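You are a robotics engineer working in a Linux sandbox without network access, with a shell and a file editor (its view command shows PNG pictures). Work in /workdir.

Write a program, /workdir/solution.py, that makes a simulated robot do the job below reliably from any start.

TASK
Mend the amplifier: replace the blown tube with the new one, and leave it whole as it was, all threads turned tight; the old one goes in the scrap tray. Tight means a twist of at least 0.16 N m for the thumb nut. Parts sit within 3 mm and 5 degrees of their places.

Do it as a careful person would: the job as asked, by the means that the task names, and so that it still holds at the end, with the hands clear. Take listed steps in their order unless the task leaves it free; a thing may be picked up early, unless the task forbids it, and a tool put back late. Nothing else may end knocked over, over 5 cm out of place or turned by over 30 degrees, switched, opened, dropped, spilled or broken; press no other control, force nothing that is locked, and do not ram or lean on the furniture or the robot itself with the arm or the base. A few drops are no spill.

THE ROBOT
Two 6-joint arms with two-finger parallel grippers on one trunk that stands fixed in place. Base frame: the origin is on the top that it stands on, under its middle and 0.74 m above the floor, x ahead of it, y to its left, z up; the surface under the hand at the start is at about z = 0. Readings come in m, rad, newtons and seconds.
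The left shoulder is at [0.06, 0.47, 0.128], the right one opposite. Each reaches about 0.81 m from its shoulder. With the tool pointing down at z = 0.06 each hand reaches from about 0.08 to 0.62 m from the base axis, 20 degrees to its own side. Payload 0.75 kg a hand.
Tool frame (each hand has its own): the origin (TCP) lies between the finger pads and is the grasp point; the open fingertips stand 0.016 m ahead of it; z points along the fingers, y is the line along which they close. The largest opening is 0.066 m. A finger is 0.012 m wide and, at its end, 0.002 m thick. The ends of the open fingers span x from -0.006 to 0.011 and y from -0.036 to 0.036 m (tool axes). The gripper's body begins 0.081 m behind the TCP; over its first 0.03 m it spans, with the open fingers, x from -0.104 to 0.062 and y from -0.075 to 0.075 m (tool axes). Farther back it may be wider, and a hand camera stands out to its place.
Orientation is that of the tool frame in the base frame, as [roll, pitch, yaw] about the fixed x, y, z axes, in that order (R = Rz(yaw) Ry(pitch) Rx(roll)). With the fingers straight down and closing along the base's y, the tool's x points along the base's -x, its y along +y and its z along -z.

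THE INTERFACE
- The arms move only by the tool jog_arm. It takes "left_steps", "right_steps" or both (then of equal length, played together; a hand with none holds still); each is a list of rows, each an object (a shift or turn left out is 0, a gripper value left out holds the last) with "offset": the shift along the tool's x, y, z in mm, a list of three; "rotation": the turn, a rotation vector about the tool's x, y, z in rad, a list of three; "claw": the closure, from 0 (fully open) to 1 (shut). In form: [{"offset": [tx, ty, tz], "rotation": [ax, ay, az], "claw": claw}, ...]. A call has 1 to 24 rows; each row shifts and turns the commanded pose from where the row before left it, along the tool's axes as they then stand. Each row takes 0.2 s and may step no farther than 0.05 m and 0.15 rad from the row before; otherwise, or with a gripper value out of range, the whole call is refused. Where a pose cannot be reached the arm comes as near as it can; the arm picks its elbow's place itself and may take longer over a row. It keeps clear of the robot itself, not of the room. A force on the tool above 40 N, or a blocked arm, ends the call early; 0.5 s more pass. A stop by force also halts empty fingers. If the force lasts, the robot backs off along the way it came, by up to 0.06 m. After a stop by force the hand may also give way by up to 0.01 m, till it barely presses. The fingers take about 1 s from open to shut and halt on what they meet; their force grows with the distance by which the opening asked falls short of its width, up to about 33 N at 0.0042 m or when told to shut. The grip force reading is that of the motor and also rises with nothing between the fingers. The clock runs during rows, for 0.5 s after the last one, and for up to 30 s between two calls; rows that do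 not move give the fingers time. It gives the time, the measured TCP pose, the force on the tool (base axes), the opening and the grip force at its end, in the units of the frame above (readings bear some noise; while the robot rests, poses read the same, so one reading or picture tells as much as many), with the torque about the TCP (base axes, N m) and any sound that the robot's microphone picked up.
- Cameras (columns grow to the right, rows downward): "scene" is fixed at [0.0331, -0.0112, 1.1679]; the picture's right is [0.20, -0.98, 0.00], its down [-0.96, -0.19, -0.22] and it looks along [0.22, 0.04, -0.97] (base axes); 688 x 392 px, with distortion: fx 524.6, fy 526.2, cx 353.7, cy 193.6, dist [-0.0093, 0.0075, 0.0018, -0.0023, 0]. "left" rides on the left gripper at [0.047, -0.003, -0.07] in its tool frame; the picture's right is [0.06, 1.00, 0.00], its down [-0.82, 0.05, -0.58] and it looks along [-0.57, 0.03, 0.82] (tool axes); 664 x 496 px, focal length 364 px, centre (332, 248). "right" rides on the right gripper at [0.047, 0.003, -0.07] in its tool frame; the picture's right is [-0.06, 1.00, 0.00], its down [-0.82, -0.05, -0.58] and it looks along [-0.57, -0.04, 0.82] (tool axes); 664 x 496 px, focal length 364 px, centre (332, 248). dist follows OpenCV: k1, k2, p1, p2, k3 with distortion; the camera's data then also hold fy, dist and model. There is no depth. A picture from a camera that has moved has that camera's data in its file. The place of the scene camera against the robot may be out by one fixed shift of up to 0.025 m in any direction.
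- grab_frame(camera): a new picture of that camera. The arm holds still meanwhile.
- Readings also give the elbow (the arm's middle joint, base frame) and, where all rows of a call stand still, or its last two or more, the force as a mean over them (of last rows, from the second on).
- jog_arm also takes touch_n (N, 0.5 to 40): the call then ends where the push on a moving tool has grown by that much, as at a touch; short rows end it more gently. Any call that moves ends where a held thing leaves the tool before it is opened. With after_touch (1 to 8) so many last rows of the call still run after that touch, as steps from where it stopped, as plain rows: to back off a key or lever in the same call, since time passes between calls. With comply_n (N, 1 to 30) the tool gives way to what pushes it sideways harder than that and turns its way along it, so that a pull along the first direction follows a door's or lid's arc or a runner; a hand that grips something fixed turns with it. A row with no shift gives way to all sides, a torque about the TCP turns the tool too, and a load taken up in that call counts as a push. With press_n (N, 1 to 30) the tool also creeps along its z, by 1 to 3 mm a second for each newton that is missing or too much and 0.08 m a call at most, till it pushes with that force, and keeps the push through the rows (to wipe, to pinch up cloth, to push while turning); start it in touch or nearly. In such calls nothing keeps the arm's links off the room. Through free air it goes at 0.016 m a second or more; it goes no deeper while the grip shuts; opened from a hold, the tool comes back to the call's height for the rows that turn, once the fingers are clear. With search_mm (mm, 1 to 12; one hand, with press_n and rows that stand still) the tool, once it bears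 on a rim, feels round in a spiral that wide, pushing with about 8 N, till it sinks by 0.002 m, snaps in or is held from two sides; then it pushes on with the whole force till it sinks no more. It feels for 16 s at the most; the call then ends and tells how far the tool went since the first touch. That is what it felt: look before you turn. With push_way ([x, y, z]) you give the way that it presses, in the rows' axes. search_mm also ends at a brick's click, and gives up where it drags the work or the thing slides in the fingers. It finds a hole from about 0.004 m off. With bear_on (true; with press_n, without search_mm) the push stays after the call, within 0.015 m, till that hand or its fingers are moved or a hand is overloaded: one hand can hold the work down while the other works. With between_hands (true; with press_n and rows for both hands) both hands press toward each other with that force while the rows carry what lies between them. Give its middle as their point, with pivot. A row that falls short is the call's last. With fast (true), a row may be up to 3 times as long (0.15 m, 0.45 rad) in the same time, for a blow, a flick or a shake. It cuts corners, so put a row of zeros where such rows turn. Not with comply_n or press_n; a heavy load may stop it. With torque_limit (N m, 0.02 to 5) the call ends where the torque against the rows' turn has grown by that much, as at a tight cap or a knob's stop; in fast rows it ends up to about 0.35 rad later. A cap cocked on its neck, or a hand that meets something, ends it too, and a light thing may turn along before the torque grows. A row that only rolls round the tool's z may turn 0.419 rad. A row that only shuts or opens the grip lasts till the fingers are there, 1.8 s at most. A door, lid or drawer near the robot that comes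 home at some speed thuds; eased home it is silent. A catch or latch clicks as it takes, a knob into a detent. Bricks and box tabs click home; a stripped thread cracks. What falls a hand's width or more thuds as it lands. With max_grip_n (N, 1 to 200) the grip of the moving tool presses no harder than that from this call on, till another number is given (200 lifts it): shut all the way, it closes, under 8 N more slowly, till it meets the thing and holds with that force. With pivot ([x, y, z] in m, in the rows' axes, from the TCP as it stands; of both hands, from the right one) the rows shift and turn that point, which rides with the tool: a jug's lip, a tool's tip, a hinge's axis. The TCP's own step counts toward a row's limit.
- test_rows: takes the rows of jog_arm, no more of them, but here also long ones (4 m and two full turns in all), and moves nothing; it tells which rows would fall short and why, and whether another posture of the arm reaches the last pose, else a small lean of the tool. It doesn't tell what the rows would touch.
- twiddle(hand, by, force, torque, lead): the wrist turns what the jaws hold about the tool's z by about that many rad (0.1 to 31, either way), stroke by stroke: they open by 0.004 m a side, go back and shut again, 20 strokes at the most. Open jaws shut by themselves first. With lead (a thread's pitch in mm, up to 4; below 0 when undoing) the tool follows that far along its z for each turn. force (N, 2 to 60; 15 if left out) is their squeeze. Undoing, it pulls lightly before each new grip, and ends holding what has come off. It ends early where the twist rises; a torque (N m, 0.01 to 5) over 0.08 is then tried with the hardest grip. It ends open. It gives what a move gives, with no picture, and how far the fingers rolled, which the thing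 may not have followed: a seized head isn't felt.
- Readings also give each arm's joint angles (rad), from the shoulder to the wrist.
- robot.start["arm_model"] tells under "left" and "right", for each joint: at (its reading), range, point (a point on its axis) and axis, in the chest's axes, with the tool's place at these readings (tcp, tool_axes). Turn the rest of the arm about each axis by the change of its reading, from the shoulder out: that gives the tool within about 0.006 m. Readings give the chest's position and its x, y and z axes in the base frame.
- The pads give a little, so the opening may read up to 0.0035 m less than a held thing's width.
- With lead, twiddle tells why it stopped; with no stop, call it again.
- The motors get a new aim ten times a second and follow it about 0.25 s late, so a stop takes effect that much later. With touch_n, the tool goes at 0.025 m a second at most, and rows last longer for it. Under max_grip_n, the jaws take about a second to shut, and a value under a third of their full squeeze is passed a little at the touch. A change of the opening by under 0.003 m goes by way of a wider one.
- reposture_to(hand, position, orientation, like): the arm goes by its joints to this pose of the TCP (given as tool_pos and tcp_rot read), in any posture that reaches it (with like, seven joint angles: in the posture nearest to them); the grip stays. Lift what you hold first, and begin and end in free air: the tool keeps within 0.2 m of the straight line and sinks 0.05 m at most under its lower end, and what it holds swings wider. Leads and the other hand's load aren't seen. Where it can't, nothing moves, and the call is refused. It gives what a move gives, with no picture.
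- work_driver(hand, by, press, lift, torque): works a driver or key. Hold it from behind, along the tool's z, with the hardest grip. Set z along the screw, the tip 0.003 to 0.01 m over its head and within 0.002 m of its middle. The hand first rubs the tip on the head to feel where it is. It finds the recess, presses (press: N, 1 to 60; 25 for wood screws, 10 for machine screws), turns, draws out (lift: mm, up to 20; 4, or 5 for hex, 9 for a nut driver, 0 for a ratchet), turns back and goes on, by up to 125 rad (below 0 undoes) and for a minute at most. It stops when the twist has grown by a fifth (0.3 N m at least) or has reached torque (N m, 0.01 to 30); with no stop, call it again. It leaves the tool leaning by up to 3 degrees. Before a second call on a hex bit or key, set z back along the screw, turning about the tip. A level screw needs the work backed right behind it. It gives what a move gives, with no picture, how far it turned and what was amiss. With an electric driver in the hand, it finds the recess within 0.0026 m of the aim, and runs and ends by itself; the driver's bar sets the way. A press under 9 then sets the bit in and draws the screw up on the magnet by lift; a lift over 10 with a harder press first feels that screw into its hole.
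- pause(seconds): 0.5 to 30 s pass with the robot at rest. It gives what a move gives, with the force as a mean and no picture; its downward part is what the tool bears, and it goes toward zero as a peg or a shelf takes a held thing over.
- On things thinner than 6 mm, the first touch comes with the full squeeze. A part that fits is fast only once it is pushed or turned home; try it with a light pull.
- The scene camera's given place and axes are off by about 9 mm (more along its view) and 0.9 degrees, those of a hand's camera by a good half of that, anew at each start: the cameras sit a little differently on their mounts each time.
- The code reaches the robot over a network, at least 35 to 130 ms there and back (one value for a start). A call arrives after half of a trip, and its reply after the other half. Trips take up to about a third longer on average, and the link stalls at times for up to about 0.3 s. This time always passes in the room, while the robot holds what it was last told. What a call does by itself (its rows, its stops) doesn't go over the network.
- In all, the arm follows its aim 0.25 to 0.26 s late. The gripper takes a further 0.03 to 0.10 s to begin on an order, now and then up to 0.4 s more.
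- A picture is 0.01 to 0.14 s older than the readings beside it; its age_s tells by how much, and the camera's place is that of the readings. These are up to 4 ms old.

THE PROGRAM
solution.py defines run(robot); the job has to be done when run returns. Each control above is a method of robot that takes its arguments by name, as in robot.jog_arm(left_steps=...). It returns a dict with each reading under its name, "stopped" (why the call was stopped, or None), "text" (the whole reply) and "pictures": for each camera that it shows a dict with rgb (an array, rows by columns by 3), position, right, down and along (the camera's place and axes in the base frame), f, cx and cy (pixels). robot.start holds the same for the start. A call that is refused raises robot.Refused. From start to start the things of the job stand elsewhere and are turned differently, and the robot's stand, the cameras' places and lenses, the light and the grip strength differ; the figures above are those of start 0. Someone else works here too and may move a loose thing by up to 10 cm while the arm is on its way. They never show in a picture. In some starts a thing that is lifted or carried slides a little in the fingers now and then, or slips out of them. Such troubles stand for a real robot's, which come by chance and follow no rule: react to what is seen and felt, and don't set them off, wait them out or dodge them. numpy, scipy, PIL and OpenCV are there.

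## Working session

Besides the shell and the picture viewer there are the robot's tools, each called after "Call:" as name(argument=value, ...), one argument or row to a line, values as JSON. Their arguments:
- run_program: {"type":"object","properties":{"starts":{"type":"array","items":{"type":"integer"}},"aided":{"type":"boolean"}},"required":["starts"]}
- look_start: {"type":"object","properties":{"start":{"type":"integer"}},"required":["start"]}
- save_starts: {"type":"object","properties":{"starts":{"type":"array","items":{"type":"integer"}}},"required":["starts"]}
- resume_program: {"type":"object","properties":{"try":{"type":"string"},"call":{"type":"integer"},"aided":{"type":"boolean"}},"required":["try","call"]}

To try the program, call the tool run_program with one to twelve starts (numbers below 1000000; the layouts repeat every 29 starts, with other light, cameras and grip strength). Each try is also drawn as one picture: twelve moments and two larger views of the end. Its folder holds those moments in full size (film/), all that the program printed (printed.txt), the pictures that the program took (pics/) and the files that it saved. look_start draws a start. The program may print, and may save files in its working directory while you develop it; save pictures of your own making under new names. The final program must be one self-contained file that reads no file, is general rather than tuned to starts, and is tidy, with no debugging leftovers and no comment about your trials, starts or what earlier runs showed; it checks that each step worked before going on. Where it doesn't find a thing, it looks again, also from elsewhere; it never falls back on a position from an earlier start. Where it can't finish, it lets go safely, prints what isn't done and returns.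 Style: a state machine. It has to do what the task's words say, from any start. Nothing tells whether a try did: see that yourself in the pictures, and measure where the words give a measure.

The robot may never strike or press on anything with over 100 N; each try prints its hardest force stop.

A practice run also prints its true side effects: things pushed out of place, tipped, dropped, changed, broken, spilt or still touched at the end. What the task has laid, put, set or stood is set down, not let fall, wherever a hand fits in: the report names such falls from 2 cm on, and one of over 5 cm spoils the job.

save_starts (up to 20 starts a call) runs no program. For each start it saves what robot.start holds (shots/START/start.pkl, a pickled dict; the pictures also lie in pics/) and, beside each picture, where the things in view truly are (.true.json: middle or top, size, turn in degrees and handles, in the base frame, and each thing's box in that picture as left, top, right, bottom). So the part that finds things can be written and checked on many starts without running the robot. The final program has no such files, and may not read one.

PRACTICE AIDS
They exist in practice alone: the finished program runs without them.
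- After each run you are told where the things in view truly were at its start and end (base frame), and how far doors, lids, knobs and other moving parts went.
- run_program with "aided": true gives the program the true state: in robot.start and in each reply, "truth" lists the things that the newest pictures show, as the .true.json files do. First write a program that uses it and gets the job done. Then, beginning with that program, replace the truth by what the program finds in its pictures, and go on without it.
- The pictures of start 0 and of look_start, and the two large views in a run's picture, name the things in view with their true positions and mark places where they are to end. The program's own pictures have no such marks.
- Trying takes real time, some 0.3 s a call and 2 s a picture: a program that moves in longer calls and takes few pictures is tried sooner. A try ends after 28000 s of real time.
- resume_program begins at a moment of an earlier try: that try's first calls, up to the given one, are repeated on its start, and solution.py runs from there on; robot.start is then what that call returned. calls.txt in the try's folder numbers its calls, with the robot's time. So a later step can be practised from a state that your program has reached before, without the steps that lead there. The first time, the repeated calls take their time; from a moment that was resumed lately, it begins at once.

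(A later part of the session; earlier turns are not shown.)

View /workdir/view/a.png

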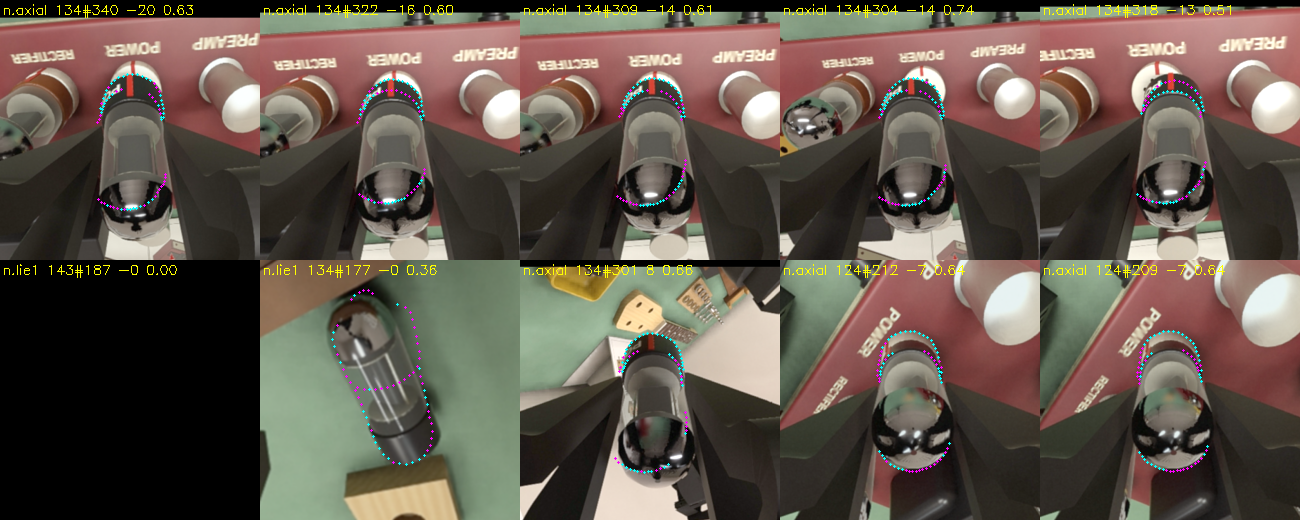

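```bash
cd /workdir && sed -i 's/(4,4,4)/4/' tools/t30.py && export OMP_NUM_THREADS=1 K='n.axial|n.lie1|n.stand1|lean1|b.take|b.axial'; for x in "model(dome=False)" "model(70)" "model(71.5,top=86.5)"  "model(71.5,14.1,14.1,86)"; do echo $x; X=$x python3 tools/t30.py 2>&1 | tail -6; done
```

```text
model(dome=False)
b.axial   n 50 fail 0 score 0.85/0.62 merit 0.56/0.40 cnt 54 tilt 0.9/2.6 pos 1.1/4.5
b.take    n 29 fail 0 score 0.84/0.64 merit 0.55/0.39 cnt 51 tilt 1.0/3.0 pos 1.4/5.0
n.axial   n 89 fail 0 score 0.81/0.63 merit 0.56/0.37 cnt 50 tilt 3.0/19.4 pos 1.2/8.3
n.lean1   n  4 fail 0 score 0.70/0.66 merit 0.53/0.43 cnt 36 tilt 4.0/5.1 pos 3.0/3.5
n.lie1    n 39 fail 2 score 0.77/0.00 merit 0.50/0.00 cnt 52 tilt 0.3/1.0 pos 2.4/9.8
n.stand1  n 53 fail 0 score 0.75/0.58 merit 0.53/0.38 cnt 49 tilt 0.5/1.1 pos 2.3/4.1
model(70)
b.axial   n 50 fail 0 score 0.88/0.52 merit 0.55/0.32 cnt 68 tilt 0.5/1.1 pos 1.0/5.6
b.take    n 29 fail 0 score 0.86/0.59 merit 0.55/0.38 cnt 58 tilt 1.0/3.2 pos 1.4/5.0
n.axial   n 89 fail 0 score 0.76/0.53 merit 0.47/0.31 cnt 57 tilt 2.8/15.7 pos 1.1/7.9
n.lean1   n  4 fail 0 score 0.67/0.65 merit 0.50/0.42 cnt 42 tilt 2.4/3.3 pos 2.2/2.8
n.lie1    n 39 fail 2 score 0.70/0.00 merit 0.47/0.00 cnt 53 tilt 0.2/0.7 pos 2.3/8.0
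n.stand1  n 53 fail 0 score 0.76/0.58 merit 0.52/0.38 cnt 56 tilt 0.4/0.9 pos 2.1/4.6
model(71.5,top=86.5)
b.axial   n 50 fail 0 score 0.79/0.63 merit 0.52/0.38 cnt 62 tilt 0.9/1.8 pos 2.4/4.6
b.take    n 29 fail 0 score 0.84/0.61 merit 0.54/0.39 cnt 62 tilt 1.5/5.8 pos 2.4/5.0
n.axial   n 89 fail 0 score 0.73/0.57 merit 0.47/0.37 cnt 55 tilt 1.4/4.9 pos 1.4/8.3
n.lean1   n  4 fail 0 score 0.70/0.67 merit 0.50/0.44 cnt 44 tilt 3.3/4.6 pos 2.7/3.3
n.lie1    n 39 fail 2 score 0.73/0.00 merit 0.47/0.00 cnt 53 tilt 0.2/0.5 pos 2.5/8.3
n.stand1  n 53 fail 0 score 0.72/0.57 merit 0.53/0.38 cnt 56 tilt 0.3/0.8 pos 2.2/3.8
model(71.5,14.1,14.1,86)
b.axial   n 50 fail 0 score 0.76/0.63 merit 0.48/0.35 cnt 59 tilt 1.5/5.9 pos 3.7/6.5
b.take    n 29 fail 0 score 0.82/0.57 merit 0.53/0.38 cnt 59 tilt 1.7/6.4 pos 4.1/6.4
n.axial   n 89 fail 0 score 0.71/0.53 merit 0.44/0.31 cnt 54 tilt 1.9/9.4 pos 2.7/9.7
n.lean1   n  4 fail 0 score 0.69/0.65 merit 0.50/0.43 cnt 43 tilt 3.9/5.0 pos 2.1/5.4
n.lie1    n 39 fail 2 score 0.75/0.00 merit 0.48/0.00 cnt 51 tilt 0.4/0.9 pos 2.4/8.0
n.stand1  n 53 fail 0 score 0.71/0.52 merit 0.54/0.40 cnt 56 tilt 0.5/1.0 pos 1.9/3.6
```

```bash
cd /workdir && export OMP_NUM_THREADS=1 K='n.axial|n.lie1|n.base'; for x in "model(69,14.3,14,87.5)" "model(70,14.3,13.7,87)" "model(70,14.7,14,87.5)" "model(69,14.5,14.5,88)" "model(70,14.3,14,88.5)" "model(70,14.3,14,87.5)" ; do echo $x; X=$x python3 tools/t30.py 2>&1 | tail -3; done
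```

```text
model(69,14.3,14,87.5)
n.axial   n 89 fail 0 score 0.77/0.54 merit 0.48/0.30 cnt 58 tilt 3.0/15.8 pos 1.0/7.8
n.base    n  5 fail 0 score 0.76/0.71 merit 0.48/0.40 cnt 66 tilt 1.6/3.3 pos 1.4/2.1
n.lie1    n 39 fail 2 score 0.70/0.00 merit 0.46/0.00 cnt 53 tilt 0.2/0.8 pos 2.5/8.0
model(70,14.3,13.7,87)
n.axial   n 89 fail 0 score 0.74/0.50 merit 0.46/0.30 cnt 56 tilt 2.0/15.5 pos 1.4/7.7
n.base    n  5 fail 0 score 0.82/0.63 merit 0.53/0.43 cnt 65 tilt 0.9/1.8 pos 1.8/2.0
n.lie1    n 39 fail 2 score 0.70/0.00 merit 0.47/0.00 cnt 52 tilt 0.4/1.1 pos 2.4/8.0
model(70,14.7,14,87.5)
n.axial   n 89 fail 0 score 0.73/0.53 merit 0.48/0.36 cnt 55 tilt 2.0/10.1 pos 2.4/9.5
n.base    n  5 fail 0 score 0.85/0.73 merit 0.57/0.41 cnt 60 tilt 1.6/2.2 pos 2.0/2.6
n.lie1    n 39 fail 2 score 0.71/0.00 merit 0.47/0.00 cnt 55 tilt 0.4/0.8 pos 2.3/8.0
model(69,14.5,14.5,88)
n.axial   n 89 fail 0 score 0.76/0.51 merit 0.48/0.28 cnt 58 tilt 3.0/16.2 pos 1.9/8.0
n.base    n  5 fail 0 score 0.76/0.67 merit 0.48/0.41 cnt 53 tilt 2.0/3.0 pos 1.2/3.2
n.lie1    n 39 fail 2 score 0.72/0.00 merit 0.46/0.00 cnt 57 tilt 0.3/0.6 pos 2.6/8.0
model(70,14.3,14,88.5)
n.axial   n 89 fail 0 score 0.77/0.56 merit 0.48/0.31 cnt 58 tilt 3.0/16.0 pos 1.3/8.3
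n.base    n  5 fail 0 score 0.76/0.71 merit 0.47/0.41 cnt 65 tilt 1.1/2.0 pos 1.6/1.9
n.lie1    n 39 fail 2 score 0.71/0.00 merit 0.47/0.00 cnt 55 tilt 0.3/0.9 pos 2.5/8.0
model(70,14.3,14,87.5)
n.axial   n 89 fail 0 score 0.76/0.54 merit 0.47/0.33 cnt 57 tilt 2.0/13.7 pos 1.0/8.8
n.base    n  5 fail 0 score 0.73/0.72 merit 0.50/0.40 cnt 65 tilt 1.2/2.0 pos 1.3/1.9
n.lie1    n 39 fail 2 score 0.71/0.00 merit 0.47/0.00 cnt 53 tilt 0.4/0.9 pos 2.1/8.0
```

View /workdir/view/a.png

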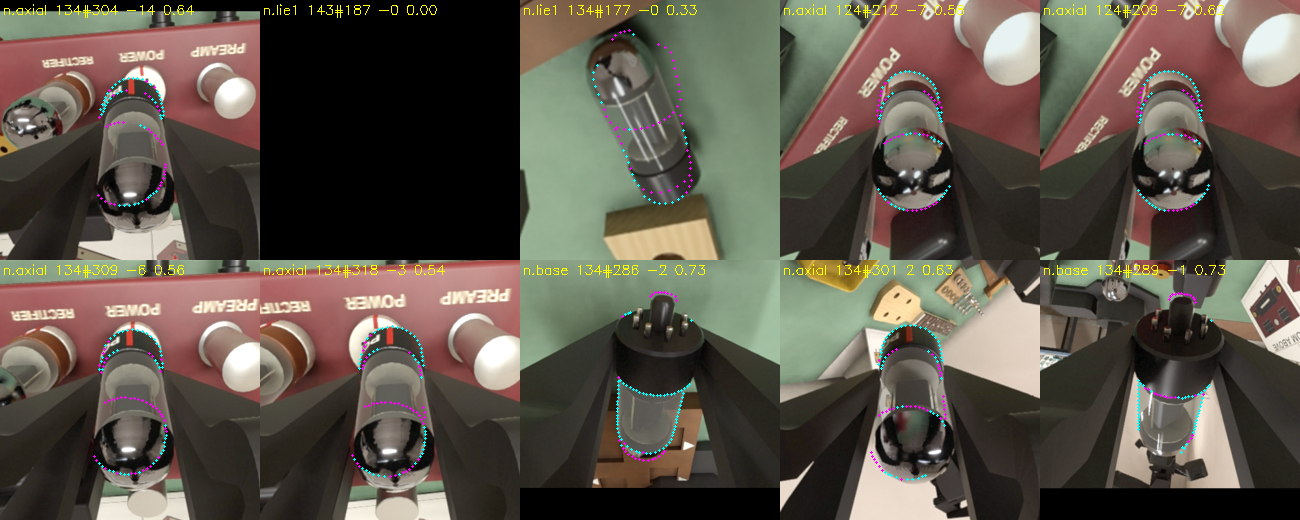

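```bash
cd /workdir; ls; wc -l src/*
```

```text
__pycache__
exp
old
pics
runs
shots
solution.py
src
start0
tools
view
  209 src/10_geometry.py
   82 src/20_shapes.py
  293 src/30_vision.py
  304 src/40_arm.py
  218 src/50_things.py
  249 src/60_bench.py
   88 src/70_moves.py
  542 src/80_job.py
 1985 total
```

```bash
cd /workdir; cat src/10_geometry* src/20_shapes*
```

```text
"""Replace the blown tube of the amplifier.

The job is a state machine (class Job, at the end).  Things are found by fitting outlines of
their known shapes to the pictures.  The same fits calibrate the arms' joints and the hand
cameras while the job runs, so poses below are true poses unless they are called readings.
"""
import collections
import copy
import functools
import itertools
import math
import re

import cv2
import numpy as np
from numpy.linalg import inv, norm
from scipy.spatial import ConvexHull
from scipy.spatial.transform import Rotation

MM = 0.001
DEG = math.pi / 180
UP = np.array([0.0, 0.0, 1.0])


class Trouble(Exception):
    """A step did not work."""


# ---------------------------------------------------------------- geometry

def turn(vector):
    return cv2.Rodrigues(np.asarray(vector, float))[0]


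def turn_of(matrix):
    return Rotation.from_matrix(matrix[:3, :3]).as_rotvec()


def frame(rotation=None, at=(0, 0, 0)):
    pose = np.eye(4)
    if rotation is not None:
        pose[:3, :3] = rotation
    pose[:3, 3] = at
    return pose


def step_pose(step):
    return frame(turn(step[:3]), step[3:])


def pose_step(pose):
    return np.r_[turn_of(pose), pose[:3, 3]]


def flat_pose(x, y, yaw, z=0.0):
    return frame(turn(UP * yaw), (x, y, z))


def apply(pose, points):
    return np.asarray(points) @ pose[:3, :3].T + pose[:3, 3]


def spun(pose, angle):
    """The pose turned about its own z."""
    return pose @ flat_pose(0, 0, angle)


def shifted(pose, shift):
    return frame(pose[:3, :3], pose[:3, 3] + shift)


def raised(pose, height):
    return shifted(pose, UP * height)


def backed(pose, distance):
    """The pose drawn back along its own z."""
    return shifted(pose, -pose[:3, 2] * distance)


def swung(pose, vector, centre):
    """The pose turned by a rotation vector about a point."""
    rotation = turn(vector)
    return frame(rotation, centre - rotation @ centre) @ pose


def unit(vectors):
    return vectors / np.maximum(norm(vectors, axis=-1, keepdims=True), 1e-12)


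def wrap(angle):
    return (angle + math.pi) % (2 * math.pi) - math.pi


def bearing(vector):
    return math.atan2(vector[1], vector[0])


def level(angle):
    return np.array([math.cos(angle), math.sin(angle), 0.0])


def turn_between(a, b):
    """The shortest rotation vector that takes direction a to direction b."""
    axis = np.cross(a, b)
    return unit(axis) * math.atan2(norm(axis), np.dot(a, b))


def split(pose, axis=UP):
    """How the pose's z leans from this axis (a rotation vector), and its yaw with the lean undone."""
    lean = turn_between(axis, pose[:3, 2])
    return lean, bearing(turn(-lean) @ pose[:3, 0] * axis[2])


def circle(count):
    return wrap(np.arange(count) * 2 * math.pi / count)


def ramp(value, zero, one):
    return np.clip((value - zero) / (one - zero), 0, 1)


def hand_pose(at, heading, tilt=0.0):
    """Fingers down, the camera looking toward heading; tilt leans the fingers that way."""
    return frame(turn(UP * heading) @ turn([0, -tilt, 0]) @ np.diag([-1.0, 1.0, -1.0]), at)


class Solid:
    """The convex hull of points, rounded by a radius.  Without a colour it only hides things."""

    def __init__(self, points, colour=None, radius=0.0):
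        self.points, self.colour, self.radius = np.asarray(points, float), colour, radius
        hull = ConvexHull(self.points)
        faces = hull.equations
        face, corner = np.nonzero(hull.neighbors > np.arange(len(faces))[:, None])
        other = hull.neighbors[face, corner]
        sharp = (faces[face, :3] * faces[other, :3]).sum(1) < 0.99999
        self.edges = np.c_[hull.simplices[face, corner - 1], hull.simplices[face, corner - 2]][sharp]
        self.sides = faces[np.c_[face, other][sharp]]
        self.planes = np.unique(faces.round(7), axis=0)
        self.middle = self.points.mean(0)
        self.size = norm(self.points - self.middle, axis=1).max() + radius

    def moved(self, pose):
        result, back = copy.copy(self), inv(pose)
        result.points, result.middle = apply(pose, self.points), apply(pose, self.middle)
        result.sides, result.planes = self.sides @ back, self.planes @ back
        return result

    def outline(self, eye, gap):
        """Points of the outline seen from eye, gap rad apart, and their outward normals."""
        facing = self.sides[..., :3] @ eye + self.sides[..., 3] > 0
        a, b = self.points[self.edges[facing[:, 0] != facing[:, 1]].T]
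        normal = unit(np.cross(a - eye, b - eye))
        normal *= -np.sign(normal @ (self.middle - eye))[:, None]
        count = np.maximum(1, np.round(norm(unit(a - eye) - unit(b - eye), axis=1) / gap)).astype(int)
        edge = np.repeat(np.arange(len(a)), count)
        share = (np.arange(len(edge)) - (np.cumsum(count) - count)[edge] + 0.5) / count[edge]
        return a[edge] + (b - a)[edge] * share[:, None] + normal[edge] * self.radius, normal[edge]

    def blocks(self, eye, points, length=1.0):
        """Which rays from eye through the points meet the solid, up to length times as far."""
        slope = (points - eye) @ self.planes[:, :3].T
        room = self.radius - self.planes[:, :3] @ eye - self.planes[:, 3]
        cut = room / np.where(abs(slope) < 1e-12, 1e-12, slope)
        enter = np.where(slope < 0, cut, 0).max(1, initial=0)
        leave = np.where(slope >= 0, cut, length).min(1, initial=length)
        return enter < leave

    def distance(self, points):
        """A lower bound of the points' distances, below zero inside."""
        return (points @ self.planes[:, :3].T + self.planes[:, 3]).max(-1) - self.radius


def box(xs, ys, zs, colour=None, radius=0.0):
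    """A box from its ranges in mm."""
    ranges = [(low + radius, high - radius) for low, high in (xs, ys, zs)]
    return Solid(np.array(list(itertools.product(*ranges))) * MM, colour, radius * MM)


def lathe(profile, colour=None, at=(0, 0), sides=20):
    """An upright round solid from (radius, height) pairs in mm."""
    ring = np.array([level(a) for a in circle(sides)]) / math.cos(math.pi / sides)
    return Solid(np.vstack([ring * r + [*at, z] for r, z in profile]) * MM, colour)


def rod(a, b, radius, colour=None, sides=8):
    """A round bar between two points, in mm."""
    a, way = np.asarray(a), np.subtract(b, a)
    bar = lathe([(radius, 0), (radius, norm(way))], colour, sides=sides)
    return bar.moved(frame(turn(turn_between(UP, way)), a * MM))


def placed(solids, pose):
    return [solid.moved(pose) for solid in solids]


def corners(solids):
    return np.vstack([solid.points for solid in solids])


def filling(solids, gap=0.016):
    """The solids' corners, and points about gap apart between them."""
    share = np.linspace(0, 1, 17)[:, None, None, None]
    inner = np.vstack([(s.points * share + s.points[:, None] * (1 - share)).reshape(-1, 3) for s in solids])
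    cells = np.round(inner / gap) @ [1, 1e3, 1e6]
    return np.vstack([corners(solids), inner[np.unique(cells, return_index=True)[1]]])


# ---------------------------------------------------------------- shapes
# The amplifier's frame is on the table under the middle socket, x toward the transformers.
# A loose thing's frame is at its foot.  A tube's red stripe faces along its -x.

TABLE_RGB = np.array([116, 145, 112])
DECK = 58 * MM
STUD_Y = 126 * MM
THREAD_PITCH = 1 * MM
THREAD_TURNS = 6

CHASSIS = [
    box((-40, 120), (-150, 150), (8, 58), 'red', 4),
    box((73.7, 98.3), (-109.5, -30.5), (58, 123.5), 'dark'),
    box((73.7, 98.3), (44.5, 105.5), (58, 111.3), 'dark'),
    box((58, 114), (-104, -36), (58, 118)),
    box((58, 114), (49, 101), (58, 106)),
    lathe([(13.2, 109.7), (13.2, 110)], 'light', (90, 4)),
    lathe([(13.2, 58), (9, 100)], None, (90, 4)),
    box((-41, -40), (-143, 143), (0, 49)),
    box((-53, -40), (10, 85), (22, 44)),
]
STUD = [lathe([(2.75, 0), (2.75, 9.5)], 'light', sides=10)]
TUBE = [
    lathe([(4, 0), (4, 12)], 'dark', sides=8),
    lathe([(9, 4), (9, 12)], sides=8),
    lathe([(15.95, 12), (15.95, 30)], 'dark'),
    lathe([(14.4, 30), (14.4, 71), (13.5, 77), (11.2, 82), (7.6, 85.5), (3.2, 87.4)], 'glass'),
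]
UNDER_CAGE = [
    lathe([(16.1, 58), (16.1, 70)], 'light'),
    lathe([(16.1, 58), (16.1, 70)], 'light', (0, -56)),
    lathe([(15.5, 71), (14.3, 135), (6, 145)], None, (0, -56), 10),
    lathe([(11.9, 62), (11.9, 108)], 'light', (0, 56)),
    lathe([(14.3, 58), (14.3, 62)], 'light', (0, 56)),
]
CAGE = [
    box((-29, 29), (-88, 88), (0, 98), 'dark'),
    box((-16, 16), (-140, 140), (0, 2), 'dark'),
    box((-6, 6), (-52, 52), (98, 131)),
]
NUT = [
    lathe([(12.4, 6), (12.4, 15)], 'brass'),
    lathe([(6, 0), (6, 6)], 'brass', sides=10),
    lathe([(3.15, 15), (3.15, 15.05)], 'black', sides=12),
    lathe([(3.15, -0.05), (3.15, 0)], 'black', sides=12),
]
TRAY = [Solid(corners([lathe([(12.6, z), (12.6, z + 0.1)], None, (x * a, y * b), 12)
                       for x, y, z in ((50, 29, 0), (57.5, 32, 31.5)) for a in (1, -1) for b in (1, -1)]), 'yellow')]
TRAY_WALLS = [box(*sides, (0, 32), 'yellow') for sides in (
    ((-70, -65), (-45, 45)), ((65, 70), (-45, 45)), ((-70, 70), (-45, -40)), ((-70, 70), (40, 45)))]
TRAY_FLOOR = 4 * MM

TUBE_SEAT = flat_pose(0, 0, 0, 59 * MM)
CAGE_SEAT = flat_pose(0, 0, 0, DECK)
NUT_SEATS = dict(left=flat_pose(0, STUD_Y, -90 * DEG, 60 * MM), right=flat_pose(0, -STUD_Y, 90 * DEG, 60 * MM))

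# The robot's trunk in the base frame, an arm's foot, and a gripper's body in its tool frame.
TRUNK = [
    lathe([(50, 0), (50, 35)], 'grey'),
    box((-33, 33), (-33, 33), (35, 70)),
    lathe([(30, 70), (25, 100)], sides=8),
    rod((-2, 0, 100), (-69, 0, 300), 16.3, 'dark', 16),
    rod((-67, 0, 295), (-190, 0, 660), 23),
]
FOOT = lathe([(110, 0), (50, 150)], sides=8)
GRIPPER = [
    box((-40, 32), (-75, 75), (-110, -81)),
    box((-104, 0), (-22, 22), (-150, -101)),
    box((32, 62), (-16, 16), (-95, -70)),
    box((-38, 38), (-38, 38), (-235, -110)),
]


def finger_solids(width, colour='black', whole=False):
    """The fingers in the tool frame: their tapered ends, or the whole of them."""
    layers = [((-0.3, 9.4), (-0.55, 1.1), 14.6), ((-14.9, 18.3), (3.1, 21.0), -30.0)]
    if whole:
        layers += [((-22, 23), (4.5, 27), -47.0), ((-28, -10), (6.3, 27), -70.0)]
    points = np.array([[x, y, z] for xs, ys, z in layers for x in xs for y in ys]) * MM + [0, width / 2, 0]
    return [Solid(points * [1, side, 1], colour) for side in (1, -1)]
```

```bash
cd /workdir; cat src/30_vision*
```

```text
# ---------------------------------------------------------------- vision

SHINY = ('glass', 'mirror')
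GW, EW, G0, GT, MW = 0.4, 0.7, 0.04, 0.2, 0.3


def sample(image, pixels):
    pixels = pixels.astype(np.float32)
    return cv2.remap(image, pixels[..., 0], pixels[..., 1], cv2.INTER_LINEAR, borderMode=cv2.BORDER_REPLICATE)


def paint_hull(mask, pixels, margin):
    hull = cv2.convexHull(pixels.clip(-9000, 9000).round().astype(np.int32))
    cv2.fillConvexPoly(mask, hull, 1)
    cv2.polylines(mask, [hull], True, 1, max(1, 2 * margin))


class View:
    """A picture, its colour classes (0 to 1 a pixel) and its camera."""

    def __init__(self, picture):
        rgb, self.focal = np.ascontiguousarray(picture['rgb']), picture['f']
        self.centre = np.array([picture['cx'], picture['cy']]) - 0.5
        self.size = np.array(rgb.shape[1::-1])
        if 'dist' in picture:
            lens = np.array([[self.focal, 0, self.centre[0]], [0, picture['fy'], self.centre[1]], [0, 0, 1]])
            plain = lens.copy()
            plain[1, 1] = self.focal
            rgb = cv2.undistort(rgb, lens, np.array(picture['dist'], float), None, plain)
        axes = np.c_[picture['right'], picture['down'], picture['along']]
        self.pose = frame(Rotation.from_matrix(axes).as_matrix(), picture['position'])
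        self.image = cv2.GaussianBlur(rgb.astype(np.float32), (0, 0), 0.8)
        self.hidden = np.zeros(rgb.shape[:2], np.uint8)
        self.maps = self.classify()
        self.grain = self.edge_ways()

    def edge_ways(self):
        """For each pixel, the cosine and sine of twice its edge's angle; zeros where there is no edge."""
        shade = np.log(self.image + 12)
        gx, gy = (cv2.Sobel(shade, -1, *order, scale=1 / 8) for order in ((1, 0), (0, 1)))
        strength = (gx * gx + gy * gy).sum(2, keepdims=True) + G0 ** 2
        return cv2.GaussianBlur(np.dstack([(gx * gx - gy * gy).sum(2), (2 * gx * gy).sum(2)]) / strength, (0, 0), 1)

    def hues(self):
        r, g, b = np.moveaxis(self.image + 6, 2, 0)
        return np.log(r / g), np.log(g / b), self.image.max(2)

    def balance(self):
        """Even out colour cast and brightness by the green table."""
        warm, gold, value = self.hues()
        table = self.image[(warm < 0) & (gold - warm > 0.3) & (value > 60)]
        if len(table) > 0.01 * value.size:
            self.image *= (TABLE_RGB / np.percentile(table, 70, axis=0)).clip(0.7, 1.4).astype(np.float32)

    def classify(self):
        glare = ramp(self.image[..., 0], 215, 240)
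        self.balance()
        warm, gold, value = self.hues()
        green = ramp(gold - warm, 0.17, 0.33) * ramp(warm, -0.02, -0.1) * ramp(value, 22, 40)
        red = ramp(warm - gold, 0.1, 0.32) * ramp(gold, 0.4, 0.22)
        yellow = ramp(gold, 0.4, 0.7) * ramp(warm, -0.1, 0) * ramp(warm, 0.65, 0.5)
        grey = np.clip(1 - green - red - yellow, 0, 1)
        return dict(green=green, red=red, yellow=yellow, black=ramp(value, 70, 45),
                    dark=grey * ramp(value, 125, 95), light=grey * ramp(value, 95, 125), grey=grey,
                    brass=np.maximum(ramp(gold, 0.4, 0.7) * ramp(warm, -0.15, -0.05), glare),
                    crimson=ramp(warm - 1.5 * gold, 0.3, 0.6), mirror=MW * grey, glass=GW * ramp(abs(warm) + abs(gold), 0.6, 0.2),
                    white=grey * ramp(value, 110, 140) * ramp(warm + gold, 0.35, 0.25))

    def pixels(self, points):
        """Pixels of points that are given in the camera's frame."""
        return points[..., :2] / np.maximum(points[..., 2:], 1e-3) * self.focal + self.centre

    def project(self, points):
        return self.pixels(apply(inv(self.pose), points))

    def shows(self, pixels, margin=4):
        inside = ((pixels > margin) & (pixels < self.size - 1 - margin)).all(-1)
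        column, row = np.moveaxis(np.clip(pixels, 0, self.size - 1).astype(int), -1, 0)
        return inside & (self.hidden[row, column] < 0.5)

    def on_plane(self, pixel, height):
        ray = self.pose[:3, :3] @ np.r_[(pixel - self.centre) / self.focal, 1]
        return self.pose[:3, 3] + ray * (height - self.pose[2, 3]) / min(ray[2], -1e-3)

    def cover(self, solids, margin):
        """The part of the picture that these solids cover."""
        mask, back = np.zeros_like(self.hidden), inv(self.pose)
        for solid in solids:
            seen = apply(back, solid.points)
            if seen[:, 2].min() > 0:
                paint_hull(mask, self.pixels(seen), margin)
        return mask

    def outline(self, camera, solids, others=(), keep=None):
        """Visible outline points, normals and colours; camera is the pose in the solids' frame."""
        eye = camera[:3, 3]
        gaps = [np.clip(0.25 * s.size / norm(s.middle - eye), 2 / self.focal, 6 / self.focal) for s in solids]
        parts = [(*s.outline(eye, gaps[k]), k) for k, s in enumerate(solids) if s.colour]
        points, normals = (np.vstack([part[i] for part in parts]) for i in (0, 1))
        owner = np.concatenate([np.full(len(part[0]), part[2]) for part in parts])
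        colours = np.array([s.colour or '' for s in solids])[owner]
        seen = apply(inv(camera), points)
        good = (seen[:, 2] > 0.01) & self.shows(self.pixels(seen))
        if keep:
            good &= keep(points)
        aside = normals * seen[:, 2:] * 3 / self.focal
        near, rays = eye + (points - eye) * 0.985, unit(points - eye)
        for k, solid in enumerate([*solids, *others]):
            way = solid.middle - eye
            i = np.flatnonzero(good & (owner != k) & (way @ way - (rays @ way) ** 2 < (solid.size + 0.008) ** 2))
            if len(i):
                alike = (colours[i] == solid.colour) | (solid.colour is None)
                good[i] = ~(solid.blocks(eye, near[i] - aside[i]) | solid.blocks(eye, near[i] + aside[i])
                            | alike & solid.blocks(eye, points[i] + aside[i], 9))
        return points[good], normals[good], colours[good]

    def merits(self, solids, pose, shifts, others=()):
        """How well the colours end at the solids' outline for each shift, summed; and its length."""
        camera = inv(pose) @ self.pose
        points, normals, colours = self.outline(camera, solids, placed(others, inv(pose)))
        if not len(points):
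            return np.zeros(len(shifts)), 0
        moved = self.project(apply(pose, points)[:, None] + shifts)
        return self.drops(moved, unit((normals @ camera[:3, :3])[:, :2]), colours, 2.5).sum(0), len(points)

    def drops(self, pixels, ways, colours, band):
        """By how much each row's colour falls off across its pixels."""
        inner, outer = (self.classes_at(pixels + ways[:, None] * side, colours) for side in (-band, band))
        return inner - outer + self.glints(pixels, ways, colours)

    def glints(self, pixels, ways, colours):
        """Glass has no colour of its own: for its rows, any edge that runs the right way counts."""
        found, glass = np.zeros(pixels.shape[:2], np.float32), np.isin(colours, SHINY)
        if glass.any():
            x, y = ways[glass].T
            found[glass] = EW * (sample(self.grain, pixels[glass]) * np.c_[x * x - y * y, 2 * x * y][:, None]).sum(2)
        return found

    def classes_at(self, pixels, colours):
        """Each row of pixels looked up in the map of that row's colour."""
        found = np.zeros(pixels.shape[:2], np.float32)
        for colour in set(colours):
            found[colours == colour] = sample(self.maps[colour], pixels[colours == colour])
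        return found

    def find_edges(self, pixels, ways, colours, reach):
        """How far along ways each colour ends, in pixels, and whether it does so within reach."""
        across = ways[:, None, ::-1] * [1, -1]

        def shades_along(line):
            return sum(sample(self.image, line + across * a) for a in (-1.5, 0, 1.5)) / 3

        def fall(values, half):
            kernel = np.r_[np.ones(half), 0, -np.ones(half)].astype(np.float32) / half
            return cv2.filter2D(values, -1, kernel[None])[:, 4:-4]

        steps = np.arange(-reach - 4, reach + 5.0)
        line, steps = pixels[:, None] + ways[:, None] * steps[:, None], steps[4:-4]
        sharpness = norm(fall(np.log(shades_along(line) + 12), 2), axis=2)
        drop = fall(self.classes_at(line, colours), 4) + 0.8 * sharpness / (sharpness + 0.25)
        drop += self.glints(line[:, 4:-4], ways, colours) - GT * np.isin(colours, SHINY)[:, None]
        best = (drop - 0.25 * abs(steps) / reach).argmax(1)
        offset = steps[best]
        for _ in range(2):
            shades = shades_along(pixels[:, None] + ways[:, None] * (offset[:, None] + np.arange(-3, 3.1, 0.5))[..., None])
            outer = shades[:, -2:].mean(1, keepdims=True)
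            change = shades[:, :2].mean(1, keepdims=True) - outer
            contrast = (change ** 2).sum(2) + 1e-6
            offset = offset + 6.5 * ((((shades - outer) * change).sum(2) / contrast).clip(0, 1).mean(1) - 0.5)
        plain = contrast[:, 0] > np.clip(0.25 * shades.mean((1, 2)), 5, 10) ** 2
        return offset, plain & (drop[np.arange(len(best)), best] > 0.5)


class Fit:
    """Fits unknowns x (prior: zero mean, covariance cov) so that outlines meet the pictures' edges.

    camera(view, x) is the camera's pose in the frame of the solids.  The results are x, cov,
    count (outline points that lie on an edge) and score (their share).
    """

    def __init__(self, views, solids, camera, cov, others=(), keep=None, tries=3):
        self.views, self.solids, self.camera, self.others, self.keep = views, solids, camera, others, keep
        values, vectors = np.linalg.eigh(cov)
        self.root = vectors * np.sqrt(values.clip(0))
        results = [self.refine(start) for start in self.starts(tries)]
        self.score, self.count, white, information = max(results, key=lambda r: r[0] - 0.002 * r[2] @ r[2])
        self.x, self.cov = self.root @ white, self.root @ inv(information) @ self.root.T

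    def linearise(self, view, white):
        """Outline pixels, their normals and colours, and how they move with the whitened unknowns."""
        x = self.root @ white
        camera = self.camera(view, x)
        back = inv(camera)
        moves = np.array([back @ self.camera(view, x + 1e-5 * e) for e in np.eye(len(x))])
        moves = np.c_[moves[:, 2, 1], moves[:, 0, 2], moves[:, 1, 0], moves[:, :3, 3]].T / 1e-5 @ self.root
        points, normals, colours = view.outline(camera, self.solids, self.others, self.keep)
        seen = apply(back, points)
        flow = -np.cross(moves[:3].T, seen[:, None]) - moves[3:].T
        depth = seen[:, None, 2:]
        flow = (flow[..., :2] - flow[..., 2:] * seen[:, None, :2] / depth) * view.focal / depth
        return view.pixels(seen), unit((normals @ camera[:3, :3])[:, :2]), colours, flow

    def starts(self, tries):
        """The most promising of many draws from the prior."""
        draws = np.random.default_rng(0).normal(0, 1.2, (2500, self.root.shape[1]))
        draws[0] = 0
        merit, widest = -0.002 * (draws ** 2).sum(1) * 6 / draws.shape[1], 0.0
        for view in self.views:
            pixels, ways, colours, flow = self.linearise(view, draws[0])
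            if len(pixels):
                spread = math.sqrt((flow ** 2).sum((1, 2)).mean() / 2)
                widest = max(widest, spread)
                moved = pixels[:, None] + np.einsum('kn,pnc->pkc', draws, flow, optimize=True)
                for band in (2, np.clip(spread / 3, 3, 9)):
                    merit += view.drops(moved, ways, colours, band).mean(0) / len(self.views)
        return draws[:1] if widest < 2 else draws[np.argsort(-merit)[:tries]]

    def refine(self, white):
        for reach in (10, 7, 4, 3, 3):
            offsets, slopes, total = [np.zeros(0)], [np.zeros((0, len(white)))], 0
            for view in self.views:
                pixels, ways, colours, flow = self.linearise(view, white)
                total += len(pixels)
                if len(pixels):
                    offset, found = view.find_edges(pixels, ways, colours, reach)
                    offsets.append(offset[found])
                    slopes.append((flow * ways[:, None]).sum(2)[found])
            misses, slopes = np.concatenate(offsets), np.vstack(slopes)
            scale = max(1.0, reach / 2.5)
            for _ in range(4):
                weight = 0.5 / (1 + (misses / scale) ** 2) ** 2 / scale ** 2
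                information = slopes.T @ (slopes * weight[:, None]) + np.eye(len(white))
                change = np.linalg.solve(information, slopes.T @ (weight * misses) - white)
                white, misses = white + change, misses - slopes @ change
        count = int((abs(misses) < 1.5).sum())
        return count / max(total, 10), count, white, information


def fit_thing(views, solids, guess, turns, shifts, others=(), axes=None, tries=3):
    """Fit a pose.  turns (degrees) and shifts (mm) are the guess's spreads, upright or in these axes.

    The last view's camera is taken as it is; the others may be a little off.
    """
    axes = frame(None, guess[:3, 3]) if axes is None else axes
    rest = inv(axes) @ guess
    spread = np.r_[np.multiply(turns, DEG), np.multiply(shifts, MM), np.full(3 * len(views) - 3, 1.2 * MM)]

    def camera(view, x):
        slips = np.r_[x[6:], 0, 0, 0].reshape(-1, 3)
        return inv(axes @ step_pose(x[:6]) @ rest) @ shifted(view.pose, slips[views.index(view)])

    fit = Fit(views, solids, camera, np.diag(spread ** 2), placed(others, inv(guess)), tries=tries)
    fit.pose = axes @ step_pose(fit.x[:6]) @ rest
    fit.merit = merits(views, solids, fit.pose, np.zeros((1, 3)), others)[0]
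    return fit


def merits(views, solids, pose, shifts, others=()):
    sums, lengths = zip(*(view.merits(solids, pose, shifts, others) for view in views))
    return sum(sums) / (sum(lengths) + 8)


def blobs(mask, least):
    """(area, middle) of the mask's patches, the largest first."""
    _, _, stats, middles = cv2.connectedComponentsWithStats(mask.astype(np.uint8))
    order = np.argsort(-stats[1:, 4]) + 1
    return [(stats[k, 4], middles[k]) for k in order if stats[k, 4] >= least]


def table_grid(xs, ys, pitch, height=0.0):
    x, y = np.meshgrid(np.arange(*xs, pitch), np.arange(*ys, pitch), indexing='ij')
    return np.stack([x, y, np.full_like(x, height)], -1)


def find_amplifier(view, solids):
    """The fit of the amplifier in one picture, or None."""
    spots = table_grid((0, 0.65), (-0.6, 0.6), 0.008, DECK).reshape(-1, 3)
    spots = spots[view.shows(view.project(spots))]
    if len(spots) < 10:
        return None
    spread = 0.06 * view.focal / np.median(norm(spots - view.pose[:3, 3], axis=1))
    redness = sample(cv2.GaussianBlur(view.maps['crimson'], (0, 0), spread), view.project(spots)[None])[0]
    spots = spots[np.argsort(-redness)[:1500]]
    guesses = []
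    for yaw in circle(48):
        pose = flat_pose(*(spots[0] - 0.04 * level(yaw))[:2], yaw)
        merit = merits([view], solids, pose, spots - spots[0])
        guesses.append((merit.max(), shifted(pose, spots[merit.argmax()] - spots[0])))
    guesses.sort(key=lambda guess: -guess[0])
    fits = [fit_thing([view], solids, pose, (0.5, 0.5, 4), (8, 8, 3), tries=1) for _, pose in guesses[:5]]
    return max((fit for fit in fits if fit.score > 0.35 and fit.count > 22), key=lambda fit: fit.count, default=None)
```

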